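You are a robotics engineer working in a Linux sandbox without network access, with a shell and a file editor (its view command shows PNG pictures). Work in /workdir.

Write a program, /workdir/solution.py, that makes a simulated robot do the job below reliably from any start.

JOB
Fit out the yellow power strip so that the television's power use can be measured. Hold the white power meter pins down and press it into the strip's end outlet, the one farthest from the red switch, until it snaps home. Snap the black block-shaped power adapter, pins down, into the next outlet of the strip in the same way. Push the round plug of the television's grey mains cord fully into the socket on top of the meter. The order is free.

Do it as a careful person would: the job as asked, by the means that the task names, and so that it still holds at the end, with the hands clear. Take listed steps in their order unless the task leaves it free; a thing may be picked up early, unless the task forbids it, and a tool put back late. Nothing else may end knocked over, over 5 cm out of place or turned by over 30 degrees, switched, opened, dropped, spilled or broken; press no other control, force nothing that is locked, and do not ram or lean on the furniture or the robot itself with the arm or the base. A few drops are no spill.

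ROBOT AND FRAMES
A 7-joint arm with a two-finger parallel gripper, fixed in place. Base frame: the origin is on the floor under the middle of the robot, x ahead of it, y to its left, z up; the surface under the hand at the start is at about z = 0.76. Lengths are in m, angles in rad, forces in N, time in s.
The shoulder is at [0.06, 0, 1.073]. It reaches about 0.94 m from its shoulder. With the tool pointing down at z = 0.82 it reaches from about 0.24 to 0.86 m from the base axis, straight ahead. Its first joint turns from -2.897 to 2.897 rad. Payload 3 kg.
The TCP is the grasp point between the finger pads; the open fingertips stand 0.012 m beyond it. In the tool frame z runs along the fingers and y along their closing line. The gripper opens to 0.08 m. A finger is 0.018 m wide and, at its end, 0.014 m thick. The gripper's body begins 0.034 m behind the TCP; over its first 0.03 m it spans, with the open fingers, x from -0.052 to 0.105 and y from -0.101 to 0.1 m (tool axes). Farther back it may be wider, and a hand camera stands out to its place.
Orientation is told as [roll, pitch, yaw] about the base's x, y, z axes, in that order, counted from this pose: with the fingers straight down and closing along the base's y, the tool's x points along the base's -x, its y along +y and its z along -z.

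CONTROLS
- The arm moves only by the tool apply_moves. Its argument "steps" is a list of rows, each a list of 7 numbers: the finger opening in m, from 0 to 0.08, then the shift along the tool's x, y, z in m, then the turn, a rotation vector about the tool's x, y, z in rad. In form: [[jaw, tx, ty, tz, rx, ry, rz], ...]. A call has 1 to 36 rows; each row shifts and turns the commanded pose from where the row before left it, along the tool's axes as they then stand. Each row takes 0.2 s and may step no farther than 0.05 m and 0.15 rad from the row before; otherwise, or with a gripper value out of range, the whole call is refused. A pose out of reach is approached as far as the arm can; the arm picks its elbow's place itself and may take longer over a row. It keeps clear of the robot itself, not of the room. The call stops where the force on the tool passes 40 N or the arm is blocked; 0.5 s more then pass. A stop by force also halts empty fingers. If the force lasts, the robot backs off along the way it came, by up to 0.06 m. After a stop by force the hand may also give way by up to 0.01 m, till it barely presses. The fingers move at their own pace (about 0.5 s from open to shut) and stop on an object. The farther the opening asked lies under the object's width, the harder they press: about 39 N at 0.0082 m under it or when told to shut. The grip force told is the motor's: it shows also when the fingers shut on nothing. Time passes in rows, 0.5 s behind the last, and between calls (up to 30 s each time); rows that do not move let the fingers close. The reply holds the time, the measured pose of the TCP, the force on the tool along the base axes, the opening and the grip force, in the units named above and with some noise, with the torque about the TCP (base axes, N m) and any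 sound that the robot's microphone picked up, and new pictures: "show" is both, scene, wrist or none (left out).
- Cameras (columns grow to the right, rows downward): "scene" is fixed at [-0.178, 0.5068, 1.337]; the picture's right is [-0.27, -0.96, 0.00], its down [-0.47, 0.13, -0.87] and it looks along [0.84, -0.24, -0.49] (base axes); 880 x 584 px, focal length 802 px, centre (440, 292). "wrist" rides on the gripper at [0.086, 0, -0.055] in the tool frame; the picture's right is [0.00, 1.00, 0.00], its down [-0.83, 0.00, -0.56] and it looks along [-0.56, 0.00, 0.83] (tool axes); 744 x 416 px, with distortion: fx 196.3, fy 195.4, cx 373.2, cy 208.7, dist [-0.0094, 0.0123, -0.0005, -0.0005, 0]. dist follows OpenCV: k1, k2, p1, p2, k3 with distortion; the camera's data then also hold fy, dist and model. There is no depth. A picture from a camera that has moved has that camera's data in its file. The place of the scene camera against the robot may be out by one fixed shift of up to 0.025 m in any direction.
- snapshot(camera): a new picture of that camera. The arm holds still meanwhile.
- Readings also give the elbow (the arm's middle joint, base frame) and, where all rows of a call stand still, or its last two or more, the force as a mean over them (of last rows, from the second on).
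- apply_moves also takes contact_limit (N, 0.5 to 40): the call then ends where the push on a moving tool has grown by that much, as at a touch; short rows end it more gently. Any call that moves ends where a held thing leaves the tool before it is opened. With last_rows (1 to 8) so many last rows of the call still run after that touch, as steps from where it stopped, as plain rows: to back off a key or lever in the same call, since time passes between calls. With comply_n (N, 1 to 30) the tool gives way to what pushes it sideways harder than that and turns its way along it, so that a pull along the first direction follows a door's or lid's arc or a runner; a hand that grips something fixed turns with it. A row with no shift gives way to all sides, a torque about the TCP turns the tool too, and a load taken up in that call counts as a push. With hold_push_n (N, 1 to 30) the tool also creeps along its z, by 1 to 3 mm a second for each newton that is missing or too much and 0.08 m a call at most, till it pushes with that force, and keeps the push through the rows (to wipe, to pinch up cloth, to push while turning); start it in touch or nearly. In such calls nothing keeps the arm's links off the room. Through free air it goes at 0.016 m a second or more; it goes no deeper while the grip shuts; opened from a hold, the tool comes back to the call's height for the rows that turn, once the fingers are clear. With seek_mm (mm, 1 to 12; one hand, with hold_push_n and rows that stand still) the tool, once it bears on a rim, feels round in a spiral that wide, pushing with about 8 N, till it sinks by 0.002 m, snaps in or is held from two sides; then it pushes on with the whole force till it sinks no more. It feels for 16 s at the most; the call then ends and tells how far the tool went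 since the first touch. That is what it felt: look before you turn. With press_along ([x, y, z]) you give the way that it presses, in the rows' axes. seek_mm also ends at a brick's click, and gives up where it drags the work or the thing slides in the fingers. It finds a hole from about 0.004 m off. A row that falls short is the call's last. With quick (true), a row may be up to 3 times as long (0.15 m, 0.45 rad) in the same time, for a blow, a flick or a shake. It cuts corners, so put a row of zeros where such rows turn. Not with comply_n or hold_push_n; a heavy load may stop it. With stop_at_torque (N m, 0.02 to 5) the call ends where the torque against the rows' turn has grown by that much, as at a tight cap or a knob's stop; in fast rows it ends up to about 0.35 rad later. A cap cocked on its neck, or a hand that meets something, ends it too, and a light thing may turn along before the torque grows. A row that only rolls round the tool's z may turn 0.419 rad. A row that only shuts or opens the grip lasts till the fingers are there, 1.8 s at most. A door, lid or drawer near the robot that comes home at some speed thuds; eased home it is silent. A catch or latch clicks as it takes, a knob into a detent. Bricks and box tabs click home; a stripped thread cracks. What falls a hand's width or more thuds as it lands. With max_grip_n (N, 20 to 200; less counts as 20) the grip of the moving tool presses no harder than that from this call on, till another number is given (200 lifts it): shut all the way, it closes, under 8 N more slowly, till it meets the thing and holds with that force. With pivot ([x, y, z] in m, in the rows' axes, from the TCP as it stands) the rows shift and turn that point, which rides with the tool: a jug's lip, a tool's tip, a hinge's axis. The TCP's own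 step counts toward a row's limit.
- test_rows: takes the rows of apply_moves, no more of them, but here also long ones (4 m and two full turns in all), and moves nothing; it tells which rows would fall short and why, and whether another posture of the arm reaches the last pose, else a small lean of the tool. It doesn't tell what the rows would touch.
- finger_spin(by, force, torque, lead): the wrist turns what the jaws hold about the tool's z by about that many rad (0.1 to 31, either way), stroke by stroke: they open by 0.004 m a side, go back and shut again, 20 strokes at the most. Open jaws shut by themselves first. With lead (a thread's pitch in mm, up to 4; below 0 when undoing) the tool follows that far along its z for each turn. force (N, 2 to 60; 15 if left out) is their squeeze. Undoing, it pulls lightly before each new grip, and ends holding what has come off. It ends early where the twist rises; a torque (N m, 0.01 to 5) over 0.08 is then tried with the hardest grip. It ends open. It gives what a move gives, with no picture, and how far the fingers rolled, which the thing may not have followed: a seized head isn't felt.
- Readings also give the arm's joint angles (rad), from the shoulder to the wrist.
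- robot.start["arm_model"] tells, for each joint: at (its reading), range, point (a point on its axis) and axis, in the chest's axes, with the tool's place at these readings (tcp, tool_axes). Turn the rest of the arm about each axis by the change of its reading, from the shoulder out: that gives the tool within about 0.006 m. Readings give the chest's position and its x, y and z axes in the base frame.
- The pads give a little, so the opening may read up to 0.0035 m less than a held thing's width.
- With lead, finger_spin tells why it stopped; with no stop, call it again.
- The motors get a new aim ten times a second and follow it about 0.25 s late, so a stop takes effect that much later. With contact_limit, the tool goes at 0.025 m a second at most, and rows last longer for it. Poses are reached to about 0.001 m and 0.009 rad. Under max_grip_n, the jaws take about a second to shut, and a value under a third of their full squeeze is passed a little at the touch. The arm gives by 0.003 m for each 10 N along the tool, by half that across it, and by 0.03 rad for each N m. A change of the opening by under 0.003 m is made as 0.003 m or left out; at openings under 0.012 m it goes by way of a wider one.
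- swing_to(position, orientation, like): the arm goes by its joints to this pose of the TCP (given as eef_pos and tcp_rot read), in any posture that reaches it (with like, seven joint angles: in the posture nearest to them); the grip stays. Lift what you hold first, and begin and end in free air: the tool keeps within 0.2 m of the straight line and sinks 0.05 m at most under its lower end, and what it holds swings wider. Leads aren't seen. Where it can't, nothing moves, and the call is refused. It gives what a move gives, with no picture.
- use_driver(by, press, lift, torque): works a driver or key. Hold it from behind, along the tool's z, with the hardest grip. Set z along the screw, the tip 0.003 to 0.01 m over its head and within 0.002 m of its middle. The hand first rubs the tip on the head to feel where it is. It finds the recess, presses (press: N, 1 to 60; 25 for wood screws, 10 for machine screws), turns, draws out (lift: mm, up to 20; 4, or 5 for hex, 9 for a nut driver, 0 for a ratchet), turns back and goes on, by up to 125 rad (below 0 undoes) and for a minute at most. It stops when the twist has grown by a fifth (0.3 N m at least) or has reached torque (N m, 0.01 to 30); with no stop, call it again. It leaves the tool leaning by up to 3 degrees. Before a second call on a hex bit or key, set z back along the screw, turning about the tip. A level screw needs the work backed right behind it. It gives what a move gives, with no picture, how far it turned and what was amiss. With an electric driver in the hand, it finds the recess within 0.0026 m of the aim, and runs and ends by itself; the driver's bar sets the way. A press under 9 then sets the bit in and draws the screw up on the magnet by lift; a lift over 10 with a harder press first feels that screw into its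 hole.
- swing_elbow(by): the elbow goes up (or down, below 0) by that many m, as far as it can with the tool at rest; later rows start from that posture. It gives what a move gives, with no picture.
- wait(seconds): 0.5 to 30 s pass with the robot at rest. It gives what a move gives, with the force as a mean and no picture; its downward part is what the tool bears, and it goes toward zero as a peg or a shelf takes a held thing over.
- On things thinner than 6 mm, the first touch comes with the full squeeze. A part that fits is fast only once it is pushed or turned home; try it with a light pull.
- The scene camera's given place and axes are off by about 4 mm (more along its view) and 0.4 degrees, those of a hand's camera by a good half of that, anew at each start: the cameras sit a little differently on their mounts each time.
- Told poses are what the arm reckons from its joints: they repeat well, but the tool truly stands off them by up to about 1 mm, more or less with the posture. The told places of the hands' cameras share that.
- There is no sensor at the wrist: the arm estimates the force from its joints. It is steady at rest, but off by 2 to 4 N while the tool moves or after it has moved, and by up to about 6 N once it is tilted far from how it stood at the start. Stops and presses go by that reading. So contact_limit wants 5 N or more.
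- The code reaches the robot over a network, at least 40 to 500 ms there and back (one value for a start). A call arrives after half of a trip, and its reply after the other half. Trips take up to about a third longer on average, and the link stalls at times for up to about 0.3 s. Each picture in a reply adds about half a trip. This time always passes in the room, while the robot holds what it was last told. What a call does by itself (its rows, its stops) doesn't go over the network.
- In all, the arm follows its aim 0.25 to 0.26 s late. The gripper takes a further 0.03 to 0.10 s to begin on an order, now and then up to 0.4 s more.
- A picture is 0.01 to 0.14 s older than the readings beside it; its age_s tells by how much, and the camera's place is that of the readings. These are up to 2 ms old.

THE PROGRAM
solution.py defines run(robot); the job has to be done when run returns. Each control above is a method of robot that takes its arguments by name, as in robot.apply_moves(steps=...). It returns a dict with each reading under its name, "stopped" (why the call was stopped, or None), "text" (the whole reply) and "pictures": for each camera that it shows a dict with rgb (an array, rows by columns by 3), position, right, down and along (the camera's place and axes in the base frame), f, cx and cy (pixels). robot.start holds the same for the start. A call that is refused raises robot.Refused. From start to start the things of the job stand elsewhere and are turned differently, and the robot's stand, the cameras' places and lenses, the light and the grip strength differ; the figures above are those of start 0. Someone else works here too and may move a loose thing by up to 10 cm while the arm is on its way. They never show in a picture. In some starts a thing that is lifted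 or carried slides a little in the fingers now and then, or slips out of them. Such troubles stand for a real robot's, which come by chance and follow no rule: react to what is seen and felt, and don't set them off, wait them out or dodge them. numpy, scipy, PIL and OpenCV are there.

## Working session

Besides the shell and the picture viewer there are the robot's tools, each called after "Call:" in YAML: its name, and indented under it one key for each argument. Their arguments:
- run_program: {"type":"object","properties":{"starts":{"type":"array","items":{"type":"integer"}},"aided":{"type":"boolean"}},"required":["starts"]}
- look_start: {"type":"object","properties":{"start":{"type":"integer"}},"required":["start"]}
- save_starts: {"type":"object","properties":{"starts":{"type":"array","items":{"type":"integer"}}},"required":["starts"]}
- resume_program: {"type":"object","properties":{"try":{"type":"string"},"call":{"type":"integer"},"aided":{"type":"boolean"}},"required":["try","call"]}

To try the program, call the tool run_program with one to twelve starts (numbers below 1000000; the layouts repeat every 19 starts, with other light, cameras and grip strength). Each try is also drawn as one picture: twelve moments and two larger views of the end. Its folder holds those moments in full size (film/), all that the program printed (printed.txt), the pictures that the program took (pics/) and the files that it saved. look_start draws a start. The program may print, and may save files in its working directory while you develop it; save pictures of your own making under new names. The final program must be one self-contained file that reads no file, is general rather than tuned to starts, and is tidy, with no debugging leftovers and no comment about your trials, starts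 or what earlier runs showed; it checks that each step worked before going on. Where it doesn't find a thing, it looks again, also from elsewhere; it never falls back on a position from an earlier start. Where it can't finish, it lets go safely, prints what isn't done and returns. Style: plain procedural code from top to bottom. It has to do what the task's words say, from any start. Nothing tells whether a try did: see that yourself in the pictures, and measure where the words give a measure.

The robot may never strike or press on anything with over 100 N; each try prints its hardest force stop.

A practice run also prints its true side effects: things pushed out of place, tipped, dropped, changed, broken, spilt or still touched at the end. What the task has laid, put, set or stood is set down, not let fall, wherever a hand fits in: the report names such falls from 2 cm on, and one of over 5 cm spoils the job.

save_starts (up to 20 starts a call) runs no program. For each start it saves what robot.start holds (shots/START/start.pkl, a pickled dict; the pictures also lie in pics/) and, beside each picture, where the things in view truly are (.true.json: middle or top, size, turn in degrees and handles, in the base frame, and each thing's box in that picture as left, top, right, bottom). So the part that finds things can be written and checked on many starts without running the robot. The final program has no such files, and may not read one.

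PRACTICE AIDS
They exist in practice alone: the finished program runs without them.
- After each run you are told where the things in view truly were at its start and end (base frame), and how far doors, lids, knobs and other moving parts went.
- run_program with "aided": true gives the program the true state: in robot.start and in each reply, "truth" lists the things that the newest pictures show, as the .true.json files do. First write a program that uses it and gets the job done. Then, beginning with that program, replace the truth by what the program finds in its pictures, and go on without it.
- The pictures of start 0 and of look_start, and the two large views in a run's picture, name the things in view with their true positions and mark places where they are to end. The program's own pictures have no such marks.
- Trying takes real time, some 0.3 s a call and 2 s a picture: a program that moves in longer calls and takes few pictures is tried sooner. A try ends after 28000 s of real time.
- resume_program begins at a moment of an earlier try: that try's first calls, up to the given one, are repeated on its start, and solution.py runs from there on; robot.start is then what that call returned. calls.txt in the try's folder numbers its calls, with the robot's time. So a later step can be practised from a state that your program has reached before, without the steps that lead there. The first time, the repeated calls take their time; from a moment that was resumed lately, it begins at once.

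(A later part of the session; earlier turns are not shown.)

```bash
cd /workdir; cat src/a_head.py src/b_geom.py src/b_things.py src/c_arm.py
```

```text
"""Plug the adapter and the power meter into the strip, and the television into the meter.

Poses are 4x4 matrices, lengths are in metres and angles in degrees unless a name says otherwise.
The frame of each of the three things lies in its face, amid its pins, with the pins along -z;
a socket's frame lies in its plate. A thing is home when it has snapped and its frame meets its socket's.
"""
from collections import deque
from contextlib import suppress
from itertools import islice, product
from types import SimpleNamespace

import cv2
import numpy as np
from numpy.linalg import inv, norm
from scipy.ndimage import gaussian_filter1d, maximum_filter1d, rank_filter
from scipy.optimize import least_squares
from scipy.spatial.transform import Rotation

# ---------------------------------------------------------------- geometry

def frame(position=(0, 0, 0), axes=np.eye(3)):
    pose = np.eye(4)
    pose[:3, :3], pose[:3, 3] = axes, position
    return pose


def shift(x=0.0, y=0.0, z=0.0):
    return frame((x, y, z))


def turn(axis, degrees):
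    return frame(axes=Rotation.from_euler(axis, degrees, degrees=True).as_matrix())


def nudge(step):
    """The pose of a shift followed by a rotation vector."""
    return frame(step[:3], cv2.Rodrigues(np.asarray(step[3:], float))[0])


def step_between(a, b):
    """The shift and rotation vector, in the axes of a, that lead from a to b."""
    change = inv(a) @ b
    return np.r_[change[:3, 3], Rotation.from_matrix(change[:3, :3]).as_rotvec()]


def gap(a, b):
    """The distance and the angle between two poses."""
    step = step_between(a, b)
    return norm(step[:3]), np.degrees(norm(step[3:]))


def place(pose, points):
    return np.asarray(points) @ pose[:3, :3].T + pose[:3, 3]


def heading(vector):
    return np.degrees(np.arctan2(vector[1], vector[0]))


def level(vector):
    """The level unit vector with the same heading."""
    return turn("z", heading(vector))[:3, 0]


def tilt_of(pose):
    """The angle between a pose's z axis and the vertical."""
    return np.degrees(np.arccos(np.clip(pose[2, 2], -1, 1)))


def wrap(degrees):
    return (degrees + 180) % 360 - 180


def block(low, high, radius=0.0):
    """Points whose hull is a box with rounded edges."""
    low, high = np.array(low) + radius, np.array(high) - radius
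    octant = np.array([(i, j, 3 - i - j) for i in range(4) for j in range(4 - i)], float)
    octant *= radius / norm(octant, axis=1, keepdims=True)
    signs = [np.array([x, y, z]) for x in (-1, 1) for y in (-1, 1) for z in (-1, 1)]
    return np.unique(np.vstack([np.where(s > 0, high, low) + s * octant for s in signs]), axis=0)


def lattice(low, high, grain=0.01):
    """Points that fill a box."""
    ticks = [np.linspace(a, b, int((b - a) / grain) + 2) for a, b in zip(low, high)]
    return np.stack(np.meshgrid(*ticks), -1).reshape(-1, 3)


def lathe(profile):
    """Points of a body turned about z, from (radius, height) pairs."""
    angles = np.radians(np.arange(0, 360, 12))
    return np.array([(r * np.cos(a), r * np.sin(a), z) for r, z in profile for a in angles])


# ---------------------------------------------------------------- shapes

PINS = np.array([(-0.007, 0.0054, 0), (0.007, 0.0054, 0), (0, -0.0086, 0)])
PIN_LENGTH = 0.016
BLADES = [block(pin - (0.0009, 0.003, 0.0155), pin + (0.0009, 0.003, 0)) for pin in PINS]
PLATE_HEIGHT = 0.035
SEATED = 0.0035  # a thing that has snapped home is measured no higher than this over its plate
CEILING = 0.13  # no loose thing on the table is taller
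GRAIN = 0.005  # of the height map
END_OUTLET, NEXT_OUTLET, LAST_OUTLET = np.eye(4), shift(x=-0.1282), shift(x=-0.2514)
METER_SOCKET = shift(0.0018, -0.0003, 0.044)
SOCKETS = [END_OUTLET, NEXT_OUTLET, LAST_OUTLET, END_OUTLET @ METER_SOCKET]
NECK, NECK_WIDTH = (0, 0, 0.042), 0.0108
METER_KEYS = np.array([(-0.077, 0.011, 0.04), (-0.031, 0.027, 0.049)])
CORD_ARCH = lattice((-0.02, -0.02, 0.05), (0.02, 0.02, 0.095))  # where the stiff cord bends behind the plug
CORD_STUB = block((-0.0205, 0.032, 0.037), (-0.0165, 0.041, 0.041))

# seat: where it belongs, in the strip's frame; parts: convex pieces of the shape;
# channel and sign: the colour step at its edge (0: either way);
# mark, girth, anchor: the patch by which it is spotted, the patch's radius and where that lies;
# rests: the attitudes in which it may lie, each tried at every yaw_step;
# stages: how it may be set down after a tumble, as (steps left to stand on its pins, axis, angles).
STRIP = SimpleNamespace(
    name="power strip", channel="yellow", sign=1,
    parts=[block((-0.325, -0.031, -0.035), (0.035, 0.031, -0.001), 0.006)], feet=[],
    mark=lambda view: view.red > 0.15, girth=(0.006, 0.02), anchor=(-0.301, 0, 0),
    rests=[np.eye(4)], yaw_step=10)
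ADAPTER = SimpleNamespace(
    name="adapter", seat=NEXT_OUTLET, channel="bright", sign=-1,
    parts=[block((-0.0233, -0.0341, 0.0007), (0.0233, 0.0289, 0.0453), 0.0035)], feet=BLADES,
    mark=lambda view: (view.bright < 0.45) | (view.bright < 0.75) & (view.pale > 0.35 * view.bright),
    girth=(0.014, 0.042), anchor=(0, -0.002, 0.023),
    rests=[np.eye(4), turn("x", 90), turn("y", 90), turn("x", 35), turn("y", 35)], yaw_step=36,
    stages=[(0, "x", [0]), (0.5, "x", [37, -37]), (0.6, "y", [45, -45]), (1, "x", [90]), (1, "y", [90, -90])])
METER = SimpleNamespace(
    name="power meter", seat=END_OUTLET, channel="pale", sign=1,
    parts=[block((-0.0968, -0.03, 0.004), (0.0287, 0.03, 0.0428), 0.0042)], feet=BLADES,
    mark=lambda view: view.pale > 0.6, girth=(0.014, 0.045), anchor=(-0.034, 0, 0.023),
    rests=[turn("y", -14), turn("x", 90), turn("x", 180), turn("x", 35), turn("y", 90)], yaw_step=36,
    stages=[(0, "y", [-14]), (0.1, "y", [10]), (0.6, "x", [50, -50]), (1, "y", [90, -90]), (2, "x", [90, -90])])
PLUG = SimpleNamespace(
    name="television plug", seat=END_OUTLET @ METER_SOCKET, channel="pale", sign=0,
    parts=[lathe([(0.0178, 0), (0.0183, 0.003), (0.0179, 0.008), (0.0165, 0.013), (0.0137, 0.018), (0.0095, 0.023)]),
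           lathe([(0.0095, 0.023), (0.0067, 0.03)]), lathe([(0.0067, 0.03), (0.0056, 0.05)])], feet=BLADES,
    mark=lambda view: view.pale > 0.28, girth=(0.012, 0.026), anchor=(0, 0, 0.01),
    rests=[turn("y", 10), turn("y", 45), turn("y", 80), turn("y", 107)], yaw_step=45,
    stages=[(0, "y", [0]), (0.3, "y", [20]), (0.7, "y", [45]), (1.2, "y", [70]), (2, "y", [105])])
THINGS = (ADAPTER, METER, PLUG)

# The hand, in the tool's frame; the finger is drawn with its pad at y = 0.
FINGER = [block((-0.009, 0, -0.01), (0.009, 0.014, 0.012)),
          np.vstack([block((-0.009, 0.008, 0), (0.009, 0.015, 0.001)),
                     block((-0.012, 0.008, -0.036), (0.012, 0.03, -0.035))])]
CAMERA = np.array([0.086, 0.0, -0.055])
BODY = np.vstack([lattice((-0.02, -0.1, -0.05), (0.02, 0.1, -0.034), 0.012),
                  lattice((-0.032, -0.1, -0.09), (0.032, 0.1, -0.05), 0.015),
                  lattice((-0.052, -0.03, -0.09), (-0.03, 0.03, -0.038)),
                  place(frame(CAMERA) @ turn("y", -34), lattice((-0.02, -0.02, -0.038), (0.02, 0.02, 0.002)))])
WRIST = lathe([(0.06, -0.13), (0.06, -0.17), (0.07, -0.21), (0.07, -0.25), (0.07, -0.29)])
PALM_EDGE = (0.02, 0, -0.036)
LINE_OF_SIGHT = lattice((0.025, -0.008, -0.03), (0.06, 0.008, 0.005))


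# ---------------------------------------------------------------- the arm

state = SimpleNamespace()
OPEN, SHUT = 0.08, 0.0
DOWN = turn("y", 180)
CARRY_STRIDE = 0.012


class Trouble(Exception):
    """A step did not work; the words say why."""


class OutOfReach(Trouble):
    pass


def tool_at(position, yaw, lean=0.0):
    """A tool pose with level jaws; a lean above zero lowers the camera's side."""
    return frame(position) @ turn("z", yaw) @ turn("y", -lean) @ DOWN


def tool_of(reply):
    return frame(reply["eef_pos"], Rotation.from_euler("xyz", reply["tcp_rot"]).as_matrix()) @ DOWN


def hand():
    return tool_of(state.reply)


def lean_and_yaw(tool):
    """A tool's attitude as a yaw, followed by a rotation vector about a level axis."""
    axis = np.cross([0, 0, -1], tool[:3, 2])
    lean = axis / np.sinc(np.arccos(np.clip(-tool[2, 2], -1, 1)) / np.pi)
    return lean, heading((nudge(np.r_[0, 0, 0, -lean]) @ tool @ DOWN)[:3, 0])


def arm_pose(joints):
    """The tool's pose and Jacobian at these joint angles."""
    model, pose, axes, points = state.model, frame(state.chest), [], []
    for angle, at, axis, point in zip(joints, model["at"], model["axis"], model["point"]):
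        axes.append(pose[:3, :3] @ axis)
        points.append(place(pose, point))
        swing = cv2.Rodrigues(np.array(axis) * (angle - at))[0]
        pose = pose @ frame(point - swing @ point, swing)
    pose = pose @ frame(model["tcp"], np.transpose(model["tool_axes"]))
    return pose, np.vstack([np.cross(axes, pose[:3, 3] - points).T, np.transpose(axes)])


def posture(goal, margin=0.06):
    """Joint angles that reach this tool pose with the elbow up, or None."""
    low, high = np.transpose(state.model["range"]) + [[margin], [-margin]]
    low[2], high[2] = -state.swivel, state.swivel
    azimuth = heading(goal[:3, 3] - state.model["point"][0])
    middle = np.degrees(low[6] + high[6]) / 2
    roll = middle + wrap(azimuth - lean_and_yaw(goal)[1] - middle)
    joints = np.clip([np.radians(azimuth), 0.5, 0, 1.6, 0, 1.0, np.radians(roll)], low, high)
    weight = np.array([1, 1, 1, 0.3, 0.3, 0.3])
    for _ in range(25):
        pose, jacobian = arm_pose(joints)
        error = weight * np.r_[goal[:3, 3] - pose[:3, 3], cv2.Rodrigues(goal[:3, :3] @ pose[:3, :3].T)[0].ravel()]
        if norm(error) < 5e-4:
            return joints
        freedom = np.array([1, 1, 0.1, 1, 1, 1, 1])
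        for _ in range(2):
            effect = jacobian * weight[:, None] * freedom
            change = freedom * (effect.T @ np.linalg.solve(effect @ effect.T + 4e-4 * np.eye(6), error))
            at_stop = joints == np.where(change > 0, high, low)
            freedom = np.where(at_stop, 0, 1) if at_stop.any() else freedom
        joints = np.clip(joints + change * min(1, 0.5 / (abs(change).max() + 1e-9)), low, high)
    return None


def way_between(start, goal, stride=0.045, twist=0.13):
    """Evenly spaced tool poses from near the hand to the goal, turning the way that the wrist allows."""
    (lean0, yaw0), (lean1, yaw1) = lean_and_yaw(start), lean_and_yaw(goal)
    spin, now = wrap(yaw1 - yaw0), state.reply["joint angles"]
    then = posture(goal, margin=0) if abs(spin) > 20 else None
    if then is not None:
        roll = np.degrees(then[6] - now[6] + then[4] * np.cos(then[5]) - now[4] * np.cos(now[5]))
        allowed = heading(goal[:3, 3]) - heading(start[:3, 3]) - roll
        spin = allowed + wrap(spin - allowed)
    line = goal[:3, 3] - start[:3, 3]
    count = int(max(norm(line) / stride, np.hypot(np.radians(spin), norm(lean1 - lean0)) / twist)) + 1
    return [nudge(np.r_[start[:3, 3] + line * t, lean0 + (lean1 - lean0) * t]) @ turn("z", yaw0 + spin * t) @ DOWN
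            for t in np.linspace(0, 1, count + 1)]


def send(steps, **options):
    """Run steps of the tool with the present jaw setting; tell whether all of them ran."""
    for first in range(0, len(steps), 36):
        rows = [[state.jaw, *map(float, step)] for step in steps[first:first + 36]]
        state.reply = state.robot.apply_moves(steps=rows, **options)
        if "snap" in str(state.reply.get("heard")):
            state.snapped.add(state.task)
        if state.reply["stopped"]:
            return False
    return True


def has_snapped():
    return state.task in state.snapped


def rest(rows, **options):
    return send(np.zeros((rows, 6)), **options)


def set_jaw(opening):
    state.jaw = opening
    rest(4)


def move(goal, stride=0.045, twist=0.13, within=0.004, **options):
    """Go straight to a tool pose; tell whether the hand got there."""
    for _ in range(3):
        way = way_between(hand(), goal, stride, twist)
        if not send([step_between(a, b) for a, b in zip(way, way[1:])], **options):
            return False
        distance, angle = gap(hand(), goal)
        if distance < within and angle < 1.0:
            return True
    return distance < 2 * within + 0.002 and angle < 3.0


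def raised(pose, height):
    """The pose, lifted to this height above the table if it is lower."""
    return shift(z=max(0, state.table + height - pose[2, 3])) @ pose


def drawn_in(tool):
    """The tool pose, drawn toward the robot until it is in reach."""
    inward = -level(tool[:3, 3])
    for back in np.arange(0, 0.3, 0.02):
        if posture(frame(back * inward) @ tool) is not None:
            return frame(back * inward) @ tool
    raise OutOfReach("a place is out of reach")


def travel(goal):
    """Take the empty hand to a tool pose, well above the things on the table."""
    over = drawn_in(raised(goal, state.headroom))
    if hand()[2, 3] < state.table + state.headroom - 0.01:
        lifted = raised(hand(), state.headroom)
        with suppress(OutOfReach):
            lifted = drawn_in(lifted)
        move(lifted, within=0.01)
    orientation = Rotation.from_matrix((over @ DOWN)[:3, :3]).as_euler("xyz")
    try:
        state.reply = state.robot.swing_to(position=over[:3, 3].tolist(), orientation=orientation.tolist(),
                                           like=posture(over).tolist())
    except state.robot.Refused:
        move(over)
    if gap(hand(), goal)[0] > 0.004 and not move(goal):
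        raise Trouble("the hand was stopped on its way")


def begin(robot):
    state.robot, state.reply, state.jaw = robot, robot.start, OPEN
    state.model, state.chest = robot.start["arm_model"], robot.start["chest position"]
    state.table, state.headroom, state.mount = 0.76, 0.2, np.eye(4)
    state.places, state.views, state.load, state.calibrated = {}, deque(maxlen=16), None, False
    state.task, state.snapped, state.home = None, set(), []
    state.blocked, state.barred, state.remedy, state.swivel = [], False, None, 0.1
```

```bash
cd /workdir; cat src/d_see.py src/e_find.py
```

```text
# ---------------------------------------------------------------- seeing

def project(view, points):
    """Pixel positions of points given in the base frame."""
    seen = place(inv(view.told @ state.mount), points)
    return seen[..., :2] / np.maximum(seen[..., 2:], 0.005) * view.lens.diagonal()[:2] + view.lens[:2, 2]


def sample(image, pixels):
    pixels = np.atleast_3d(pixels).astype(np.float32)
    return cv2.remap(image, pixels, None, cv2.INTER_LINEAR)


def cover(view, parts):
    """A mask of the pixels that these convex parts, given in the base frame, cover."""
    mask = np.zeros(view.rgb.shape[:2], np.uint8)
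    for part in parts:
        hull = cv2.convexHull(np.round(np.clip(project(view, part), -3e3, 3e3) * 16).astype(np.int32))
        cv2.fillConvexPoly(mask, hull, 1, shift=4)
    return mask


def view_of(reply):
    """The hand camera's picture, with colour channels that are scaled to the table's colour.

    clear marks what the hand does not hide; room tells how far down from the ceiling each line of sight is free.
    """
    picture = reply["pictures"]["wrist"]
    axes = Rotation.from_matrix(np.transpose([picture[key] for key in ("right", "down", "along")])).as_matrix()
    lens = np.array([[picture["f"], 0, picture["cx"]], [0, picture["fy"], picture["cy"]], [0, 0, 1]])
    raw = picture["rgb"].astype(np.float32)
    source, _ = cv2.initUndistortRectifyMap(lens, np.array(picture["dist"]), None, lens, raw.shape[1::-1], cv2.CV_32FC2)
    view = SimpleNamespace(rgb=cv2.remap(raw, source, None, cv2.INTER_CUBIC), lens=lens,
                           told=frame(picture["position"], axes), tool=tool_of(reply))
    red, green, blue = cv2.split(cv2.GaussianBlur(view.rgb, (0, 0), 0.7))
    teal = (green > 1.4 * red) & (blue > 1.3 * red) & (green > 30)
    table = np.median(view.rgb[teal], axis=0) if teal.any() else np.array([35.0, 110.0, 100.0])
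    view.bright = np.maximum(green, red) / table[1]
    view.pale = np.maximum(np.minimum(red, blue) - green * table[0] / table[1], 0) / (table[1] - table[0])
    view.yellow = np.maximum(np.minimum(red, green) - blue, 0) / table[1]
    view.red = np.maximum(red - 1.5 * np.maximum(green, blue), 0) / table[1]
    fingers = [(part + [0, reply["opening"] / 2, 0]) * [1, side, 1] for part in FINGER for side in (-1, 1)]
    hidden = cover(view, [place(view.tool, part) for part in fingers])
    hidden[int(project(view, place(view.tool, PALM_EDGE))[1]):] = 1
    view.clear = cv2.erode(sample(np.ones_like(hidden), source) * (1 - hidden), np.ones((5, 5)), borderValue=0)
    bare = (view.pale < 0.3 * view.bright) & (blue > 0.6 * green) & (view.bright > 0.4)
    room = np.where(bare, CEILING, (view.yellow > 0.35) * (CEILING - PLATE_HEIGHT))
    view.room = cv2.erode(np.float32(view.clear * room), np.ones((3, 3)))
    return view


def look(tool=None):
    if tool is not None:
        travel(tool)
    rest(1, show="wrist")
    view = view_of(state.reply)
    if tool is not None:
        state.views.append(view)
    return view


def grid(plane, half, grain):
    """Points that cover a square in the xy plane of a pose."""
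    ticks = np.arange(-round(half / grain), round(half / grain) + 1) * grain
    x, y = np.meshgrid(ticks, ticks)
    return place(plane, np.dstack([x, y, 0 * x]))


def find_slots(view, guess, reach=0.012, turns=(0,)):
    """The pixel positions of a socket's three slots, sought near the guess; None if they are not seen."""
    grain = 0.00025
    x, y = grid(np.eye(4), 0.016, grain).transpose(2, 0, 1)[:2]
    pattern = sum((abs(x - u) < 0.0015) & (abs(y - v) < 0.0039) for u, v, _ in PINS)
    pattern = cv2.GaussianBlur(1 - pattern.astype(np.float32), (0, 0), 2.5)
    found = []
    for angle in turns:
        plane = guess @ turn("z", angle)
        image = sample(view.bright, project(view, grid(plane, 0.016 + reach, grain)))
        _, score, _, (column, row) = cv2.minMaxLoc(cv2.matchTemplate(image, pattern, cv2.TM_CCOEFF_NORMED))
        found.append((score, plane @ shift(column * grain - reach, row * grain - reach),
                      image[row:row + len(x), column:column + len(x)]))
    score, plane, patch = max(found, key=lambda entry: entry[0])
    if score < 0.7:
        return None
    slots = PINS.copy()
    for slot in slots:
        for _ in range(3):
            window = (abs(x - slot[0]) < 0.0035) & (abs(y - slot[1]) < 0.006)
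            plate, hole = np.percentile(patch[window], 80), patch[window].min()
            dark = window * np.clip((plate - patch) / (plate - hole + 1e-6) - 0.15, 1e-6, 0.5)
            slot[:2] = (dark * x).sum() / dark.sum(), (dark * y).sum() / dark.sum()
    pixels = project(view, place(plane, slots))
    return pixels if sample(view.clear, pixels[None]).all() else None


def outline(view, pose, parts):
    """Points on a shape's visible silhouette, in the shape's frame, and its outward normals there."""
    hulls, points, normals, owner = [], [], [], []
    for index, part in enumerate(parts):
        pixels = project(view, place(pose, part))
        ring = cv2.convexHull(pixels.astype(np.float32), returnPoints=False).ravel()
        hulls.append(pixels[ring].astype(np.float32))
        ring = np.r_[ring, ring[0]]
        sides = np.diff(pixels[ring], axis=0)
        run = np.r_[0, np.cumsum(norm(sides, axis=1))]
        stops = np.linspace(0, run[-1], int(min(run[-1] / 2 + 1, 120)), endpoint=False)
        along = sides[np.searchsorted(run[1:-1], stops, side="right")]
        points.append(np.transpose([np.interp(stops, run, column) for column in part[ring].T]))
        normals.append(along[:, ::-1] * [1, -1] / (norm(along, axis=1, keepdims=True) + 1e-9))
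        owner += [index] * len(stops)
    points, normals = np.vstack(points), np.vstack(normals)
    pixels = project(view, place(pose, points))
    keep = sample(view.clear, pixels[None])[0] > 0
    for index, hull in enumerate(hulls if len(hulls) > 1 else []):
        keep &= [other == index or cv2.pointPolygonTest(hull, tuple(pixel), False) < 0
                 for other, pixel in zip(owner, pixels + normals)]
    return points[keep], normals[keep]


def find_edges(view, thing, pixels, normals, reach):
    """How far along each normal the thing's edge lies, in pixels, and how plain it is (0 to 1)."""
    ticks = np.arange(-reach - 3, reach + 3.1, 0.5)
    line = pixels[:, None] + ticks[:, None] * normals[:, None]
    profile = sample(getattr(view, thing.channel), line)
    inside, outside = profile[:, :-10], profile[:, 10:]
    sign = thing.sign or np.where(profile[:, -1:] > 1.3 * profile[:, :1] + 0.2, -1, 1)
    slope = sign * (profile[:, 3:-7] - profile[:, 7:-3])
    contrast = sign * (inside - outside) / (np.maximum(inside, outside) + 0.1)
    before, here, after, ticks = slope[:, :-2], slope[:, 1:-1], slope[:, 2:], ticks[6:-6]
    plain = np.clip(contrast[:, 1:-1] * 3 - 0.5, 0, 1) * (here >= before) * (here > after)
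    plain *= sample(view.clear, line[:, 6:-6])
    steep = np.maximum(here, 0) / (slope.max(axis=1, keepdims=True) + 1e-6)
    best = np.arange(len(pixels)), np.argmax(plain * (1 + steep) * (1 - 0.5 * (ticks / reach) ** 2), axis=1)
    bend = np.minimum(before[best] - 2 * here[best] + after[best], -1e-6)
    return ticks[best[1]] + np.clip(0.25 * (before[best] - after[best]) / bend, -0.5, 0.5), plain[best]


def fit(views, thing, pose, reaches=(10, 8, 6, 5, 4, 3, 2, 2), doubts=lambda pose: []):
    """Fit a thing's silhouette to the views; give its pose and the share of the outline that agrees.

    doubts(pose) lists how far a pose strays from what else is known of it, in standard deviations.
    """
    share = 0.0
    for reach in reaches:
        edges = []
        for view in views:
            points, normals = outline(view, pose, thing.parts)
            if len(points):
                pixels = project(view, place(pose, points))
                offset, plain = find_edges(view, thing, pixels, normals, reach)
                edges.append((view, points, normals, (pixels * normals).sum(axis=1) + offset, plain))
        if sum(len(edge[1]) for edge in edges) < 12:
            return pose, 0.0

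        def misses(pose):
            return np.concatenate([(project(view, place(pose, points)) * normals).sum(axis=1) - target
                                   for view, points, normals, target, _ in edges] + [doubts(pose)])

        plain, miss = np.concatenate([edge[4] for edge in edges]), misses(pose)
        scale = np.array([0.001] * 3 + [0.02] * 3)
        slopes = np.transpose([(misses(pose @ nudge(step)) - miss) * 10 for step in np.diag(scale / 10)])
        step, weight = np.zeros(6), np.ones(len(miss))
        for _ in range(4):
            left = (miss + slopes @ step)[:len(plain)]
            weight[:len(plain)] = plain / (1 + (left / (0.3 * reach)) ** 2)
            step = -np.linalg.solve(slopes.T * weight @ slopes + 0.1 * np.eye(6), slopes.T * weight @ miss)
        pose, share = pose @ nudge(step * scale), np.mean((plain > 0.3) & (abs(left) < 1.2))
    return pose, share


def close_up(view, centre, radius, size=72):
    """An enlarged part of a view."""
    pixel = project(view, centre)
    zoom = size / 2 / norm(project(view, centre + radius * view.told[:3, 0]) - pixel)
    warp = np.array([[zoom, 0, size / 2 - zoom * pixel[0]], [0, zoom, size / 2 - zoom * pixel[1]], [0, 0, 1]])
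    return SimpleNamespace(told=view.told, lens=warp @ view.lens, zoom=zoom,
                           rgb=cv2.warpAffine(view.rgb, warp[:2], (size, size)),
                           clear=cv2.warpAffine(view.clear, warp[:2], (size, size)))


def pin_evidence(view, thing, pose, twists=(0,)):
    """For each twist of a thing about its z axis, how well its pins explain the picture there.

    The pins mirror their surroundings, so each face may have any colour.
    """
    view = close_up(view, place(pose, (0, 0, -PIN_LENGTH / 2)), 0.026, 84)
    camera = place(inv(pose), (view.told @ state.mount)[:3, 3])
    body = cover(view, [place(pose, part) for part in thing.parts])
    window = cover(view, [place(pose, lathe([(0.015, 0), (0.015, -0.015)]))]) & view.clear
    rim = cv2.morphologyEx(body, cv2.MORPH_GRADIENT, np.ones((7, 7)))
    window = (window & (1 - rim) & (1 - body if camera[2] > 0 else 1)) > 0
    if window.sum() < 200:
        return np.zeros(len(twists))
    rows, columns = np.array(np.nonzero(window)) / len(window) - 0.5
    backdrop = [rows ** i * columns ** j for i in range(5) for j in range(5 - i)] + [body[window]]
    colours = np.log(np.maximum(view.rgb[window], 0) + 20)

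    def unexplained(terms):
        terms = np.array(terms, float)
        weights = np.linalg.solve(terms @ terms.T + 1e-6 * np.eye(len(terms)), terms @ colours)
        return np.sum((colours - terms.T @ weights) ** 2)

    evidence = []
    for twist in twists:
        eye, faces, nearer = place(turn("z", -twist), camera), [], np.zeros_like(body)
        for index in np.argsort(norm(PINS - eye, axis=1)):
            for axis in range(3):
                side = np.sign(eye[axis] - BLADES[index][:, axis].mean()) * BLADES[index][:, axis]
                face = cover(view, [place(pose @ turn("z", twist), BLADES[index][side == side.max()])]) & (1 - nearer)
                faces.append(cv2.GaussianBlur(face.astype(np.float32), (0, 0), 0.8 * view.zoom)[window])
                nearer |= face
        evidence.append(np.log(unexplained(backdrop) / unexplained(backdrop + faces)))
    return np.array(evidence)


# ---------------------------------------------------------------- finding

def lowest(thing, pose):
    """The height of the thing's lowest point above the table."""
    return place(pose, np.vstack(thing.parts + thing.feet))[:, 2].min() - state.table


def resting(thing, spot, attitude, floor=0.0):
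    """The pose of a thing that rests at this spot, on the table or on something as high as the floor."""
    pose = frame(spot) @ attitude @ inv(frame(thing.anchor))
    return shift(z=floor - lowest(thing, pose)) @ pose


def best_fit(views, thing, spot, floor=0.0):
    """Fit the thing at a spot, starting from every way in which it may lie; give its pose and share."""
    def doubts(pose):
        return [(lowest(thing, pose) - floor) / (0.001 if len(views) == 1 else 0.008)]

    guesses = [fit(views, thing, resting(thing, spot, turn("z", yaw) @ attitude, floor), (12, 8, 5), doubts)
               for attitude in thing.rests for yaw in range(0, 360, thing.yaw_step)]
    guesses.sort(key=lambda guess: -guess[1])
    return max((fit(views, thing, pose @ shift(x=slide), doubts=doubts) for pose, _ in guesses[:4]
                for slide in (0, -0.012, 0.012, -0.025, 0.025)), key=lambda guess: guess[1])


def spots(views, thing, middle, half):
    """Places level with the middle where the views show a patch of the thing's colour and size; nearest first."""
    grain = 0.002
    points = grid(frame(middle), half, grain)
    seen = sum(sample(view.clear, project(view, points)) for view in views)
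    marked = sum(sample(thing.mark(view) * view.clear, project(view, points)) for view in views)
    patches = cv2.morphologyEx(np.uint8((marked == seen) & (seen > 0)), cv2.MORPH_CLOSE, np.ones((3, 3)))
    girth = cv2.GaussianBlur(cv2.distanceTransform(patches, cv2.DIST_L2, 5), (0, 0), 1) * grain
    peaks = (girth == cv2.dilate(girth, np.ones((21, 21)))) & (girth > thing.girth[0]) & (girth < thing.girth[1])
    found = []
    for row, column in np.argwhere(peaks):
        spot, ring = points[row, column], int(2.2 * girth[row, column] / grain)
        around = patches[max(row - ring, 0):row + ring + 1, max(column - ring, 0):column + ring + 1]
        if 0.3 < norm(spot[:2]) < 0.95 and around.mean() < 0.65:
            found.append(spot)
    return sorted(found, key=lambda spot: norm(spot - middle))


def sightings(view, thing):
    """Poses that the thing may have in an overview, the likeliest first."""
    below = [*view.told[:2, 3], state.table + 0.03]
    found = [best_fit([view], thing, spot) for spot in spots([view], thing, below, 0.5)]
    return [pose for pose, share in sorted(found, key=lambda entry: -entry[1]) if share > 0.45]


def viewpoint(spot, yaw, lean=0.0, height=0.11):
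    """A tool pose over a spot, with a yaw that is counted from the arm's own direction."""
    return drawn_in(tool_at(spot + [0, 0, height], heading(spot) + yaw, lean))


def look_round(spot):
    return [look(viewpoint(spot, yaw, height=0.125)) for yaw in (160, 40, -80)]


def look_wide(spot):
    """Look toward a spot from farther out, to see what stands round it."""
    for yaw in (-20, 100, 195):
        back = spot - 0.08 * turn("z", heading(spot) + yaw)[:3, 0]
        look(viewpoint(back, yaw, height=state.table + state.headroom - spot[2]))


def slots_in(views, guess, sockets, reach, turns):
    """For each socket of a thing that a view shows: the view, the slots in the thing's frame, and their pixels."""
    seen = [(view, place(socket, PINS), find_slots(view, guess @ socket, reach, turns))
            for view in views for socket in sockets]
    return [entry for entry in seen if entry[2] is not None]


def calibrate(views, strip):
    """Find the strip, the table's height and how the camera sits, from the outlets' slots."""
    seen = slots_in(views, strip, SOCKETS[:2], 0.016, (0,))
    if len({id(view) for view, _, _ in seen}) < 4:
        return None

    def placed(values):
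        return strip @ nudge([*values[6:9], 0, 0, values[9]])

    def misses(values):
        state.mount = nudge(values[:6])
        return np.concatenate([(project(view, place(placed(values), slots)) - pixels).ravel()
                               for view, slots, pixels in seen] + [values[:6] / 0.02])

    values = least_squares(misses, np.zeros(10), x_scale=0.01, loss="soft_l1", f_scale=0.3).x
    if misses(values).std() > 0.45:
        state.mount = np.eye(4)
        return None
    state.table, state.calibrated = placed(values)[2, 3] - PLATE_HEIGHT, True
    return placed(values)


def measure_sockets(views, guess, sockets, reach=0.012):
    """Correct the place and yaw of a thing by the slots of its sockets; None if none is seen."""
    seen = slots_in(views, guess, sockets, reach, (0, -8, 8))
    if not seen:
        return None

    def placed(values):
        return guess @ nudge([values[0], values[1], 0, 0, 0, values[2]])

    answer = least_squares(lambda values: np.concatenate(
        [(project(view, place(placed(values), slots)) - pixels).ravel() for view, slots, pixels in seen]),
        np.zeros(3), x_scale=0.01, loss="soft_l1", f_scale=0.5)
    return placed(answer.x) if np.median(abs(answer.fun)) < 1 else None


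def like_poses(thing, pose):
    """The poses in which a box-shaped thing has nearly the same silhouette."""
    quarter = 90 if thing is ADAPTER else 180
    middle = frame(thing.anchor)
    return [pose @ middle @ turn("z", end) @ turn("y", side) @ inv(middle)
            for end in (0, 180) for side in range(0, 360, quarter)]


def stub_darkness(views, pose):
    """How much darker than its surroundings the place of the adapter's cord stub is."""
    darkness = []
    for view in views:
        free = view.clear & (1 - cv2.dilate(cover(view, [place(pose, ADAPTER.parts[0])]), np.ones((3, 3))))
        stub = cover(view, [place(pose, CORD_STUB)])
        around = cv2.dilate(stub, np.ones((11, 11))) & (1 - cv2.dilate(stub, np.ones((5, 5)))) & free
        if (stub & free).sum() > 8 and around.any():
            darkness.append(1 - view.bright[stub & free > 0].mean() / np.median(view.bright[around > 0]))
    return np.mean(darkness) if darkness else 0.0


def right_way_round(views, thing, pose):
    """Tell by pins, slots and cord which of the like poses the adapter or the meter has; None if none fits."""
    def signs(pose):
        pins = [pin_evidence(view, thing, pose)[0] for view in views]
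        worth = sum(evidence - 0.4 for evidence in pins if evidence)
        if thing is ADAPTER:
            return worth + 2 * stub_darkness(views, pose)
        facing = [view for view in views if (inv(pose @ METER_SOCKET) @ view.told)[2, 3] > 0.03]
        return worth + sum(find_slots(view, pose @ METER_SOCKET, 0.004) is not None for view in facing)

    print("signs", np.round(sorted(map(signs, like_poses(thing, pose)))[::-1][:3], 2))
    pose = max(like_poses(thing, pose), key=signs)
    return fit(views, thing, pose, (4, 3, 2))[0] if signs(pose) > 0.25 else None


def inspect_strip(pose):
    """Look at the strip from close by; give its exact pose, or None if it is not there."""
    pose = shift(*pose[:2, 3], state.table + PLATE_HEIGHT) @ turn("z", heading(pose[:3, 0]))
    stations = (-0.12, 170, -20), (-0.06, 100, 0), (-0.12, 30, -15), (-0.02, 10, 20), (-0.06, -80, 0)
    views = [look(viewpoint(place(pose, (along, 0, 0)), yaw, lean, 0.16 if METER in state.home else 0.1))
             for along, yaw, lean in stations]
    return measure_sockets(views, pose, SOCKETS, 0.016) if state.calibrated else calibrate(views, pose)


def depth_in(socket, pose):
    """How far a thing's face stands over a socket that its pins are in; infinite if they are not."""
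    offset = step_between(socket, pose)
    print("depth", np.round(offset * [1e3, 1e3, 1e3, 57.3, 57.3, 57.3], 1))
    entered = norm(offset[:2]) < 0.015 and -0.005 < offset[2] < PIN_LENGTH - 0.004 and tilt_of(pose) < 12
    return offset[2] if entered else np.inf


def seen_in_socket(views, thing, guess):
    """The pose of a thing whose pins the views show in its socket, or None.

    The plug's cord may hide much of its outline; then it counts that it has snapped and covers the slots.
    """
    socket, (pose, share) = state.places[STRIP.name] @ thing.seat, fit(views, thing, guess)
    print("in socket", thing.name, round(share, 2))
    covered = thing is PLUG and share > 0.2 and not slots_in(views, socket, SOCKETS[:1], 0.012, (0,))
    if covered and share < 0.65 and has_snapped() and np.isfinite(depth_in(socket, guess)):
        return socket
    return pose if np.isfinite(depth_in(socket, pose)) and share > (0.3 if covered else 0.5) else None


def by_strip(point):
    """Whether a point lies over the strip or close beside it."""
    return inside(place(inv(state.places[STRIP.name]), point) * [1, 1, 0], STRIP, 0.07)


def make_out(views, thing, guess):
    """The pose and share of the thing that the views show near a guess, on the table or on top of the others."""
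    def worth(entry):
        ceiling = 0.1 if by_strip(place(entry[0], thing.anchor)) else 0.03
        return entry[1] * (-0.01 < lowest(thing, entry[0]) < ceiling)

    best, spot = fit(views, thing, guess), place(guess, thing.anchor)
    for floor in (0, PLATE_HEIGHT, PLATE_HEIGHT + METER_SOCKET[2, 3]):
        middle = np.r_[spot[:2], state.table + floor + 0.025]
        for near in spots(views, thing, middle, 0.16)[:2] or [middle]:
            if worth(best) < 0.75 and (floor == 0 or by_strip(near)):
                best = max(best, best_fit(views, thing, near, floor), key=worth)
    return best[0], worth(best)


def inspect(thing, pose):
    """Look round the place of a pose from close by; give the thing's exact pose, or None if it is not there."""
    if thing is STRIP:
        return inspect_strip(pose)
    for _ in range(2):
        spot = place(pose, thing.anchor)
        views = look_round(spot)
        seated = seen_in_socket(views, thing, pose)
        if seated is not None:
            return seated
        pose, share = make_out(views, thing, pose)
        print("inspect", thing.name, round(share, 2), np.round(place(pose, thing.anchor), 3), round(tilt_of(pose)), round(lowest(thing, pose), 3))
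        if share < 0.45 or norm(place(pose, thing.anchor)[:2] - spot[:2]) < 0.04:
            break
    if share < 0.64:
        return None
    return pose if thing is PLUG else right_way_round(views, thing, pose)


def guesses_for(thing):
    """Where the thing was last known to be, and then what one overview after another shows."""
    if thing.name in state.places:
        yield state.places[thing.name]
    near = state.places.get(thing.name, state.places.get(STRIP.name, hand()))[:3, 3]
    for swing, radius in ((0, 0.52), (-20, 0.45), (15, 0.66), (-45, 0.6), (45, 0.45)):
        azimuth = heading(near) + swing
        lookout = tool_at(place(turn("z", azimuth), (radius, 0, state.table + 0.32)), azimuth + 180, -25)
        yield from sightings(look(drawn_in(lookout)), thing)[:2]


def note(thing, pose):
    """Keep a thing's pose in mind; what is plugged into the strip goes with the strip."""
    state.places[thing.name] = pose
    for seated in state.home:
        state.places[seated.name] = state.places[STRIP.name] @ seated.seat


def find(thing):
    for guess in guesses_for(thing):
        try:
            pose = inspect(thing, guess)
        except OutOfReach:
            continue
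        if pose is not None:
            note(thing, pose)
            return pose
    raise Trouble(f"the {thing.name} was not found")
```

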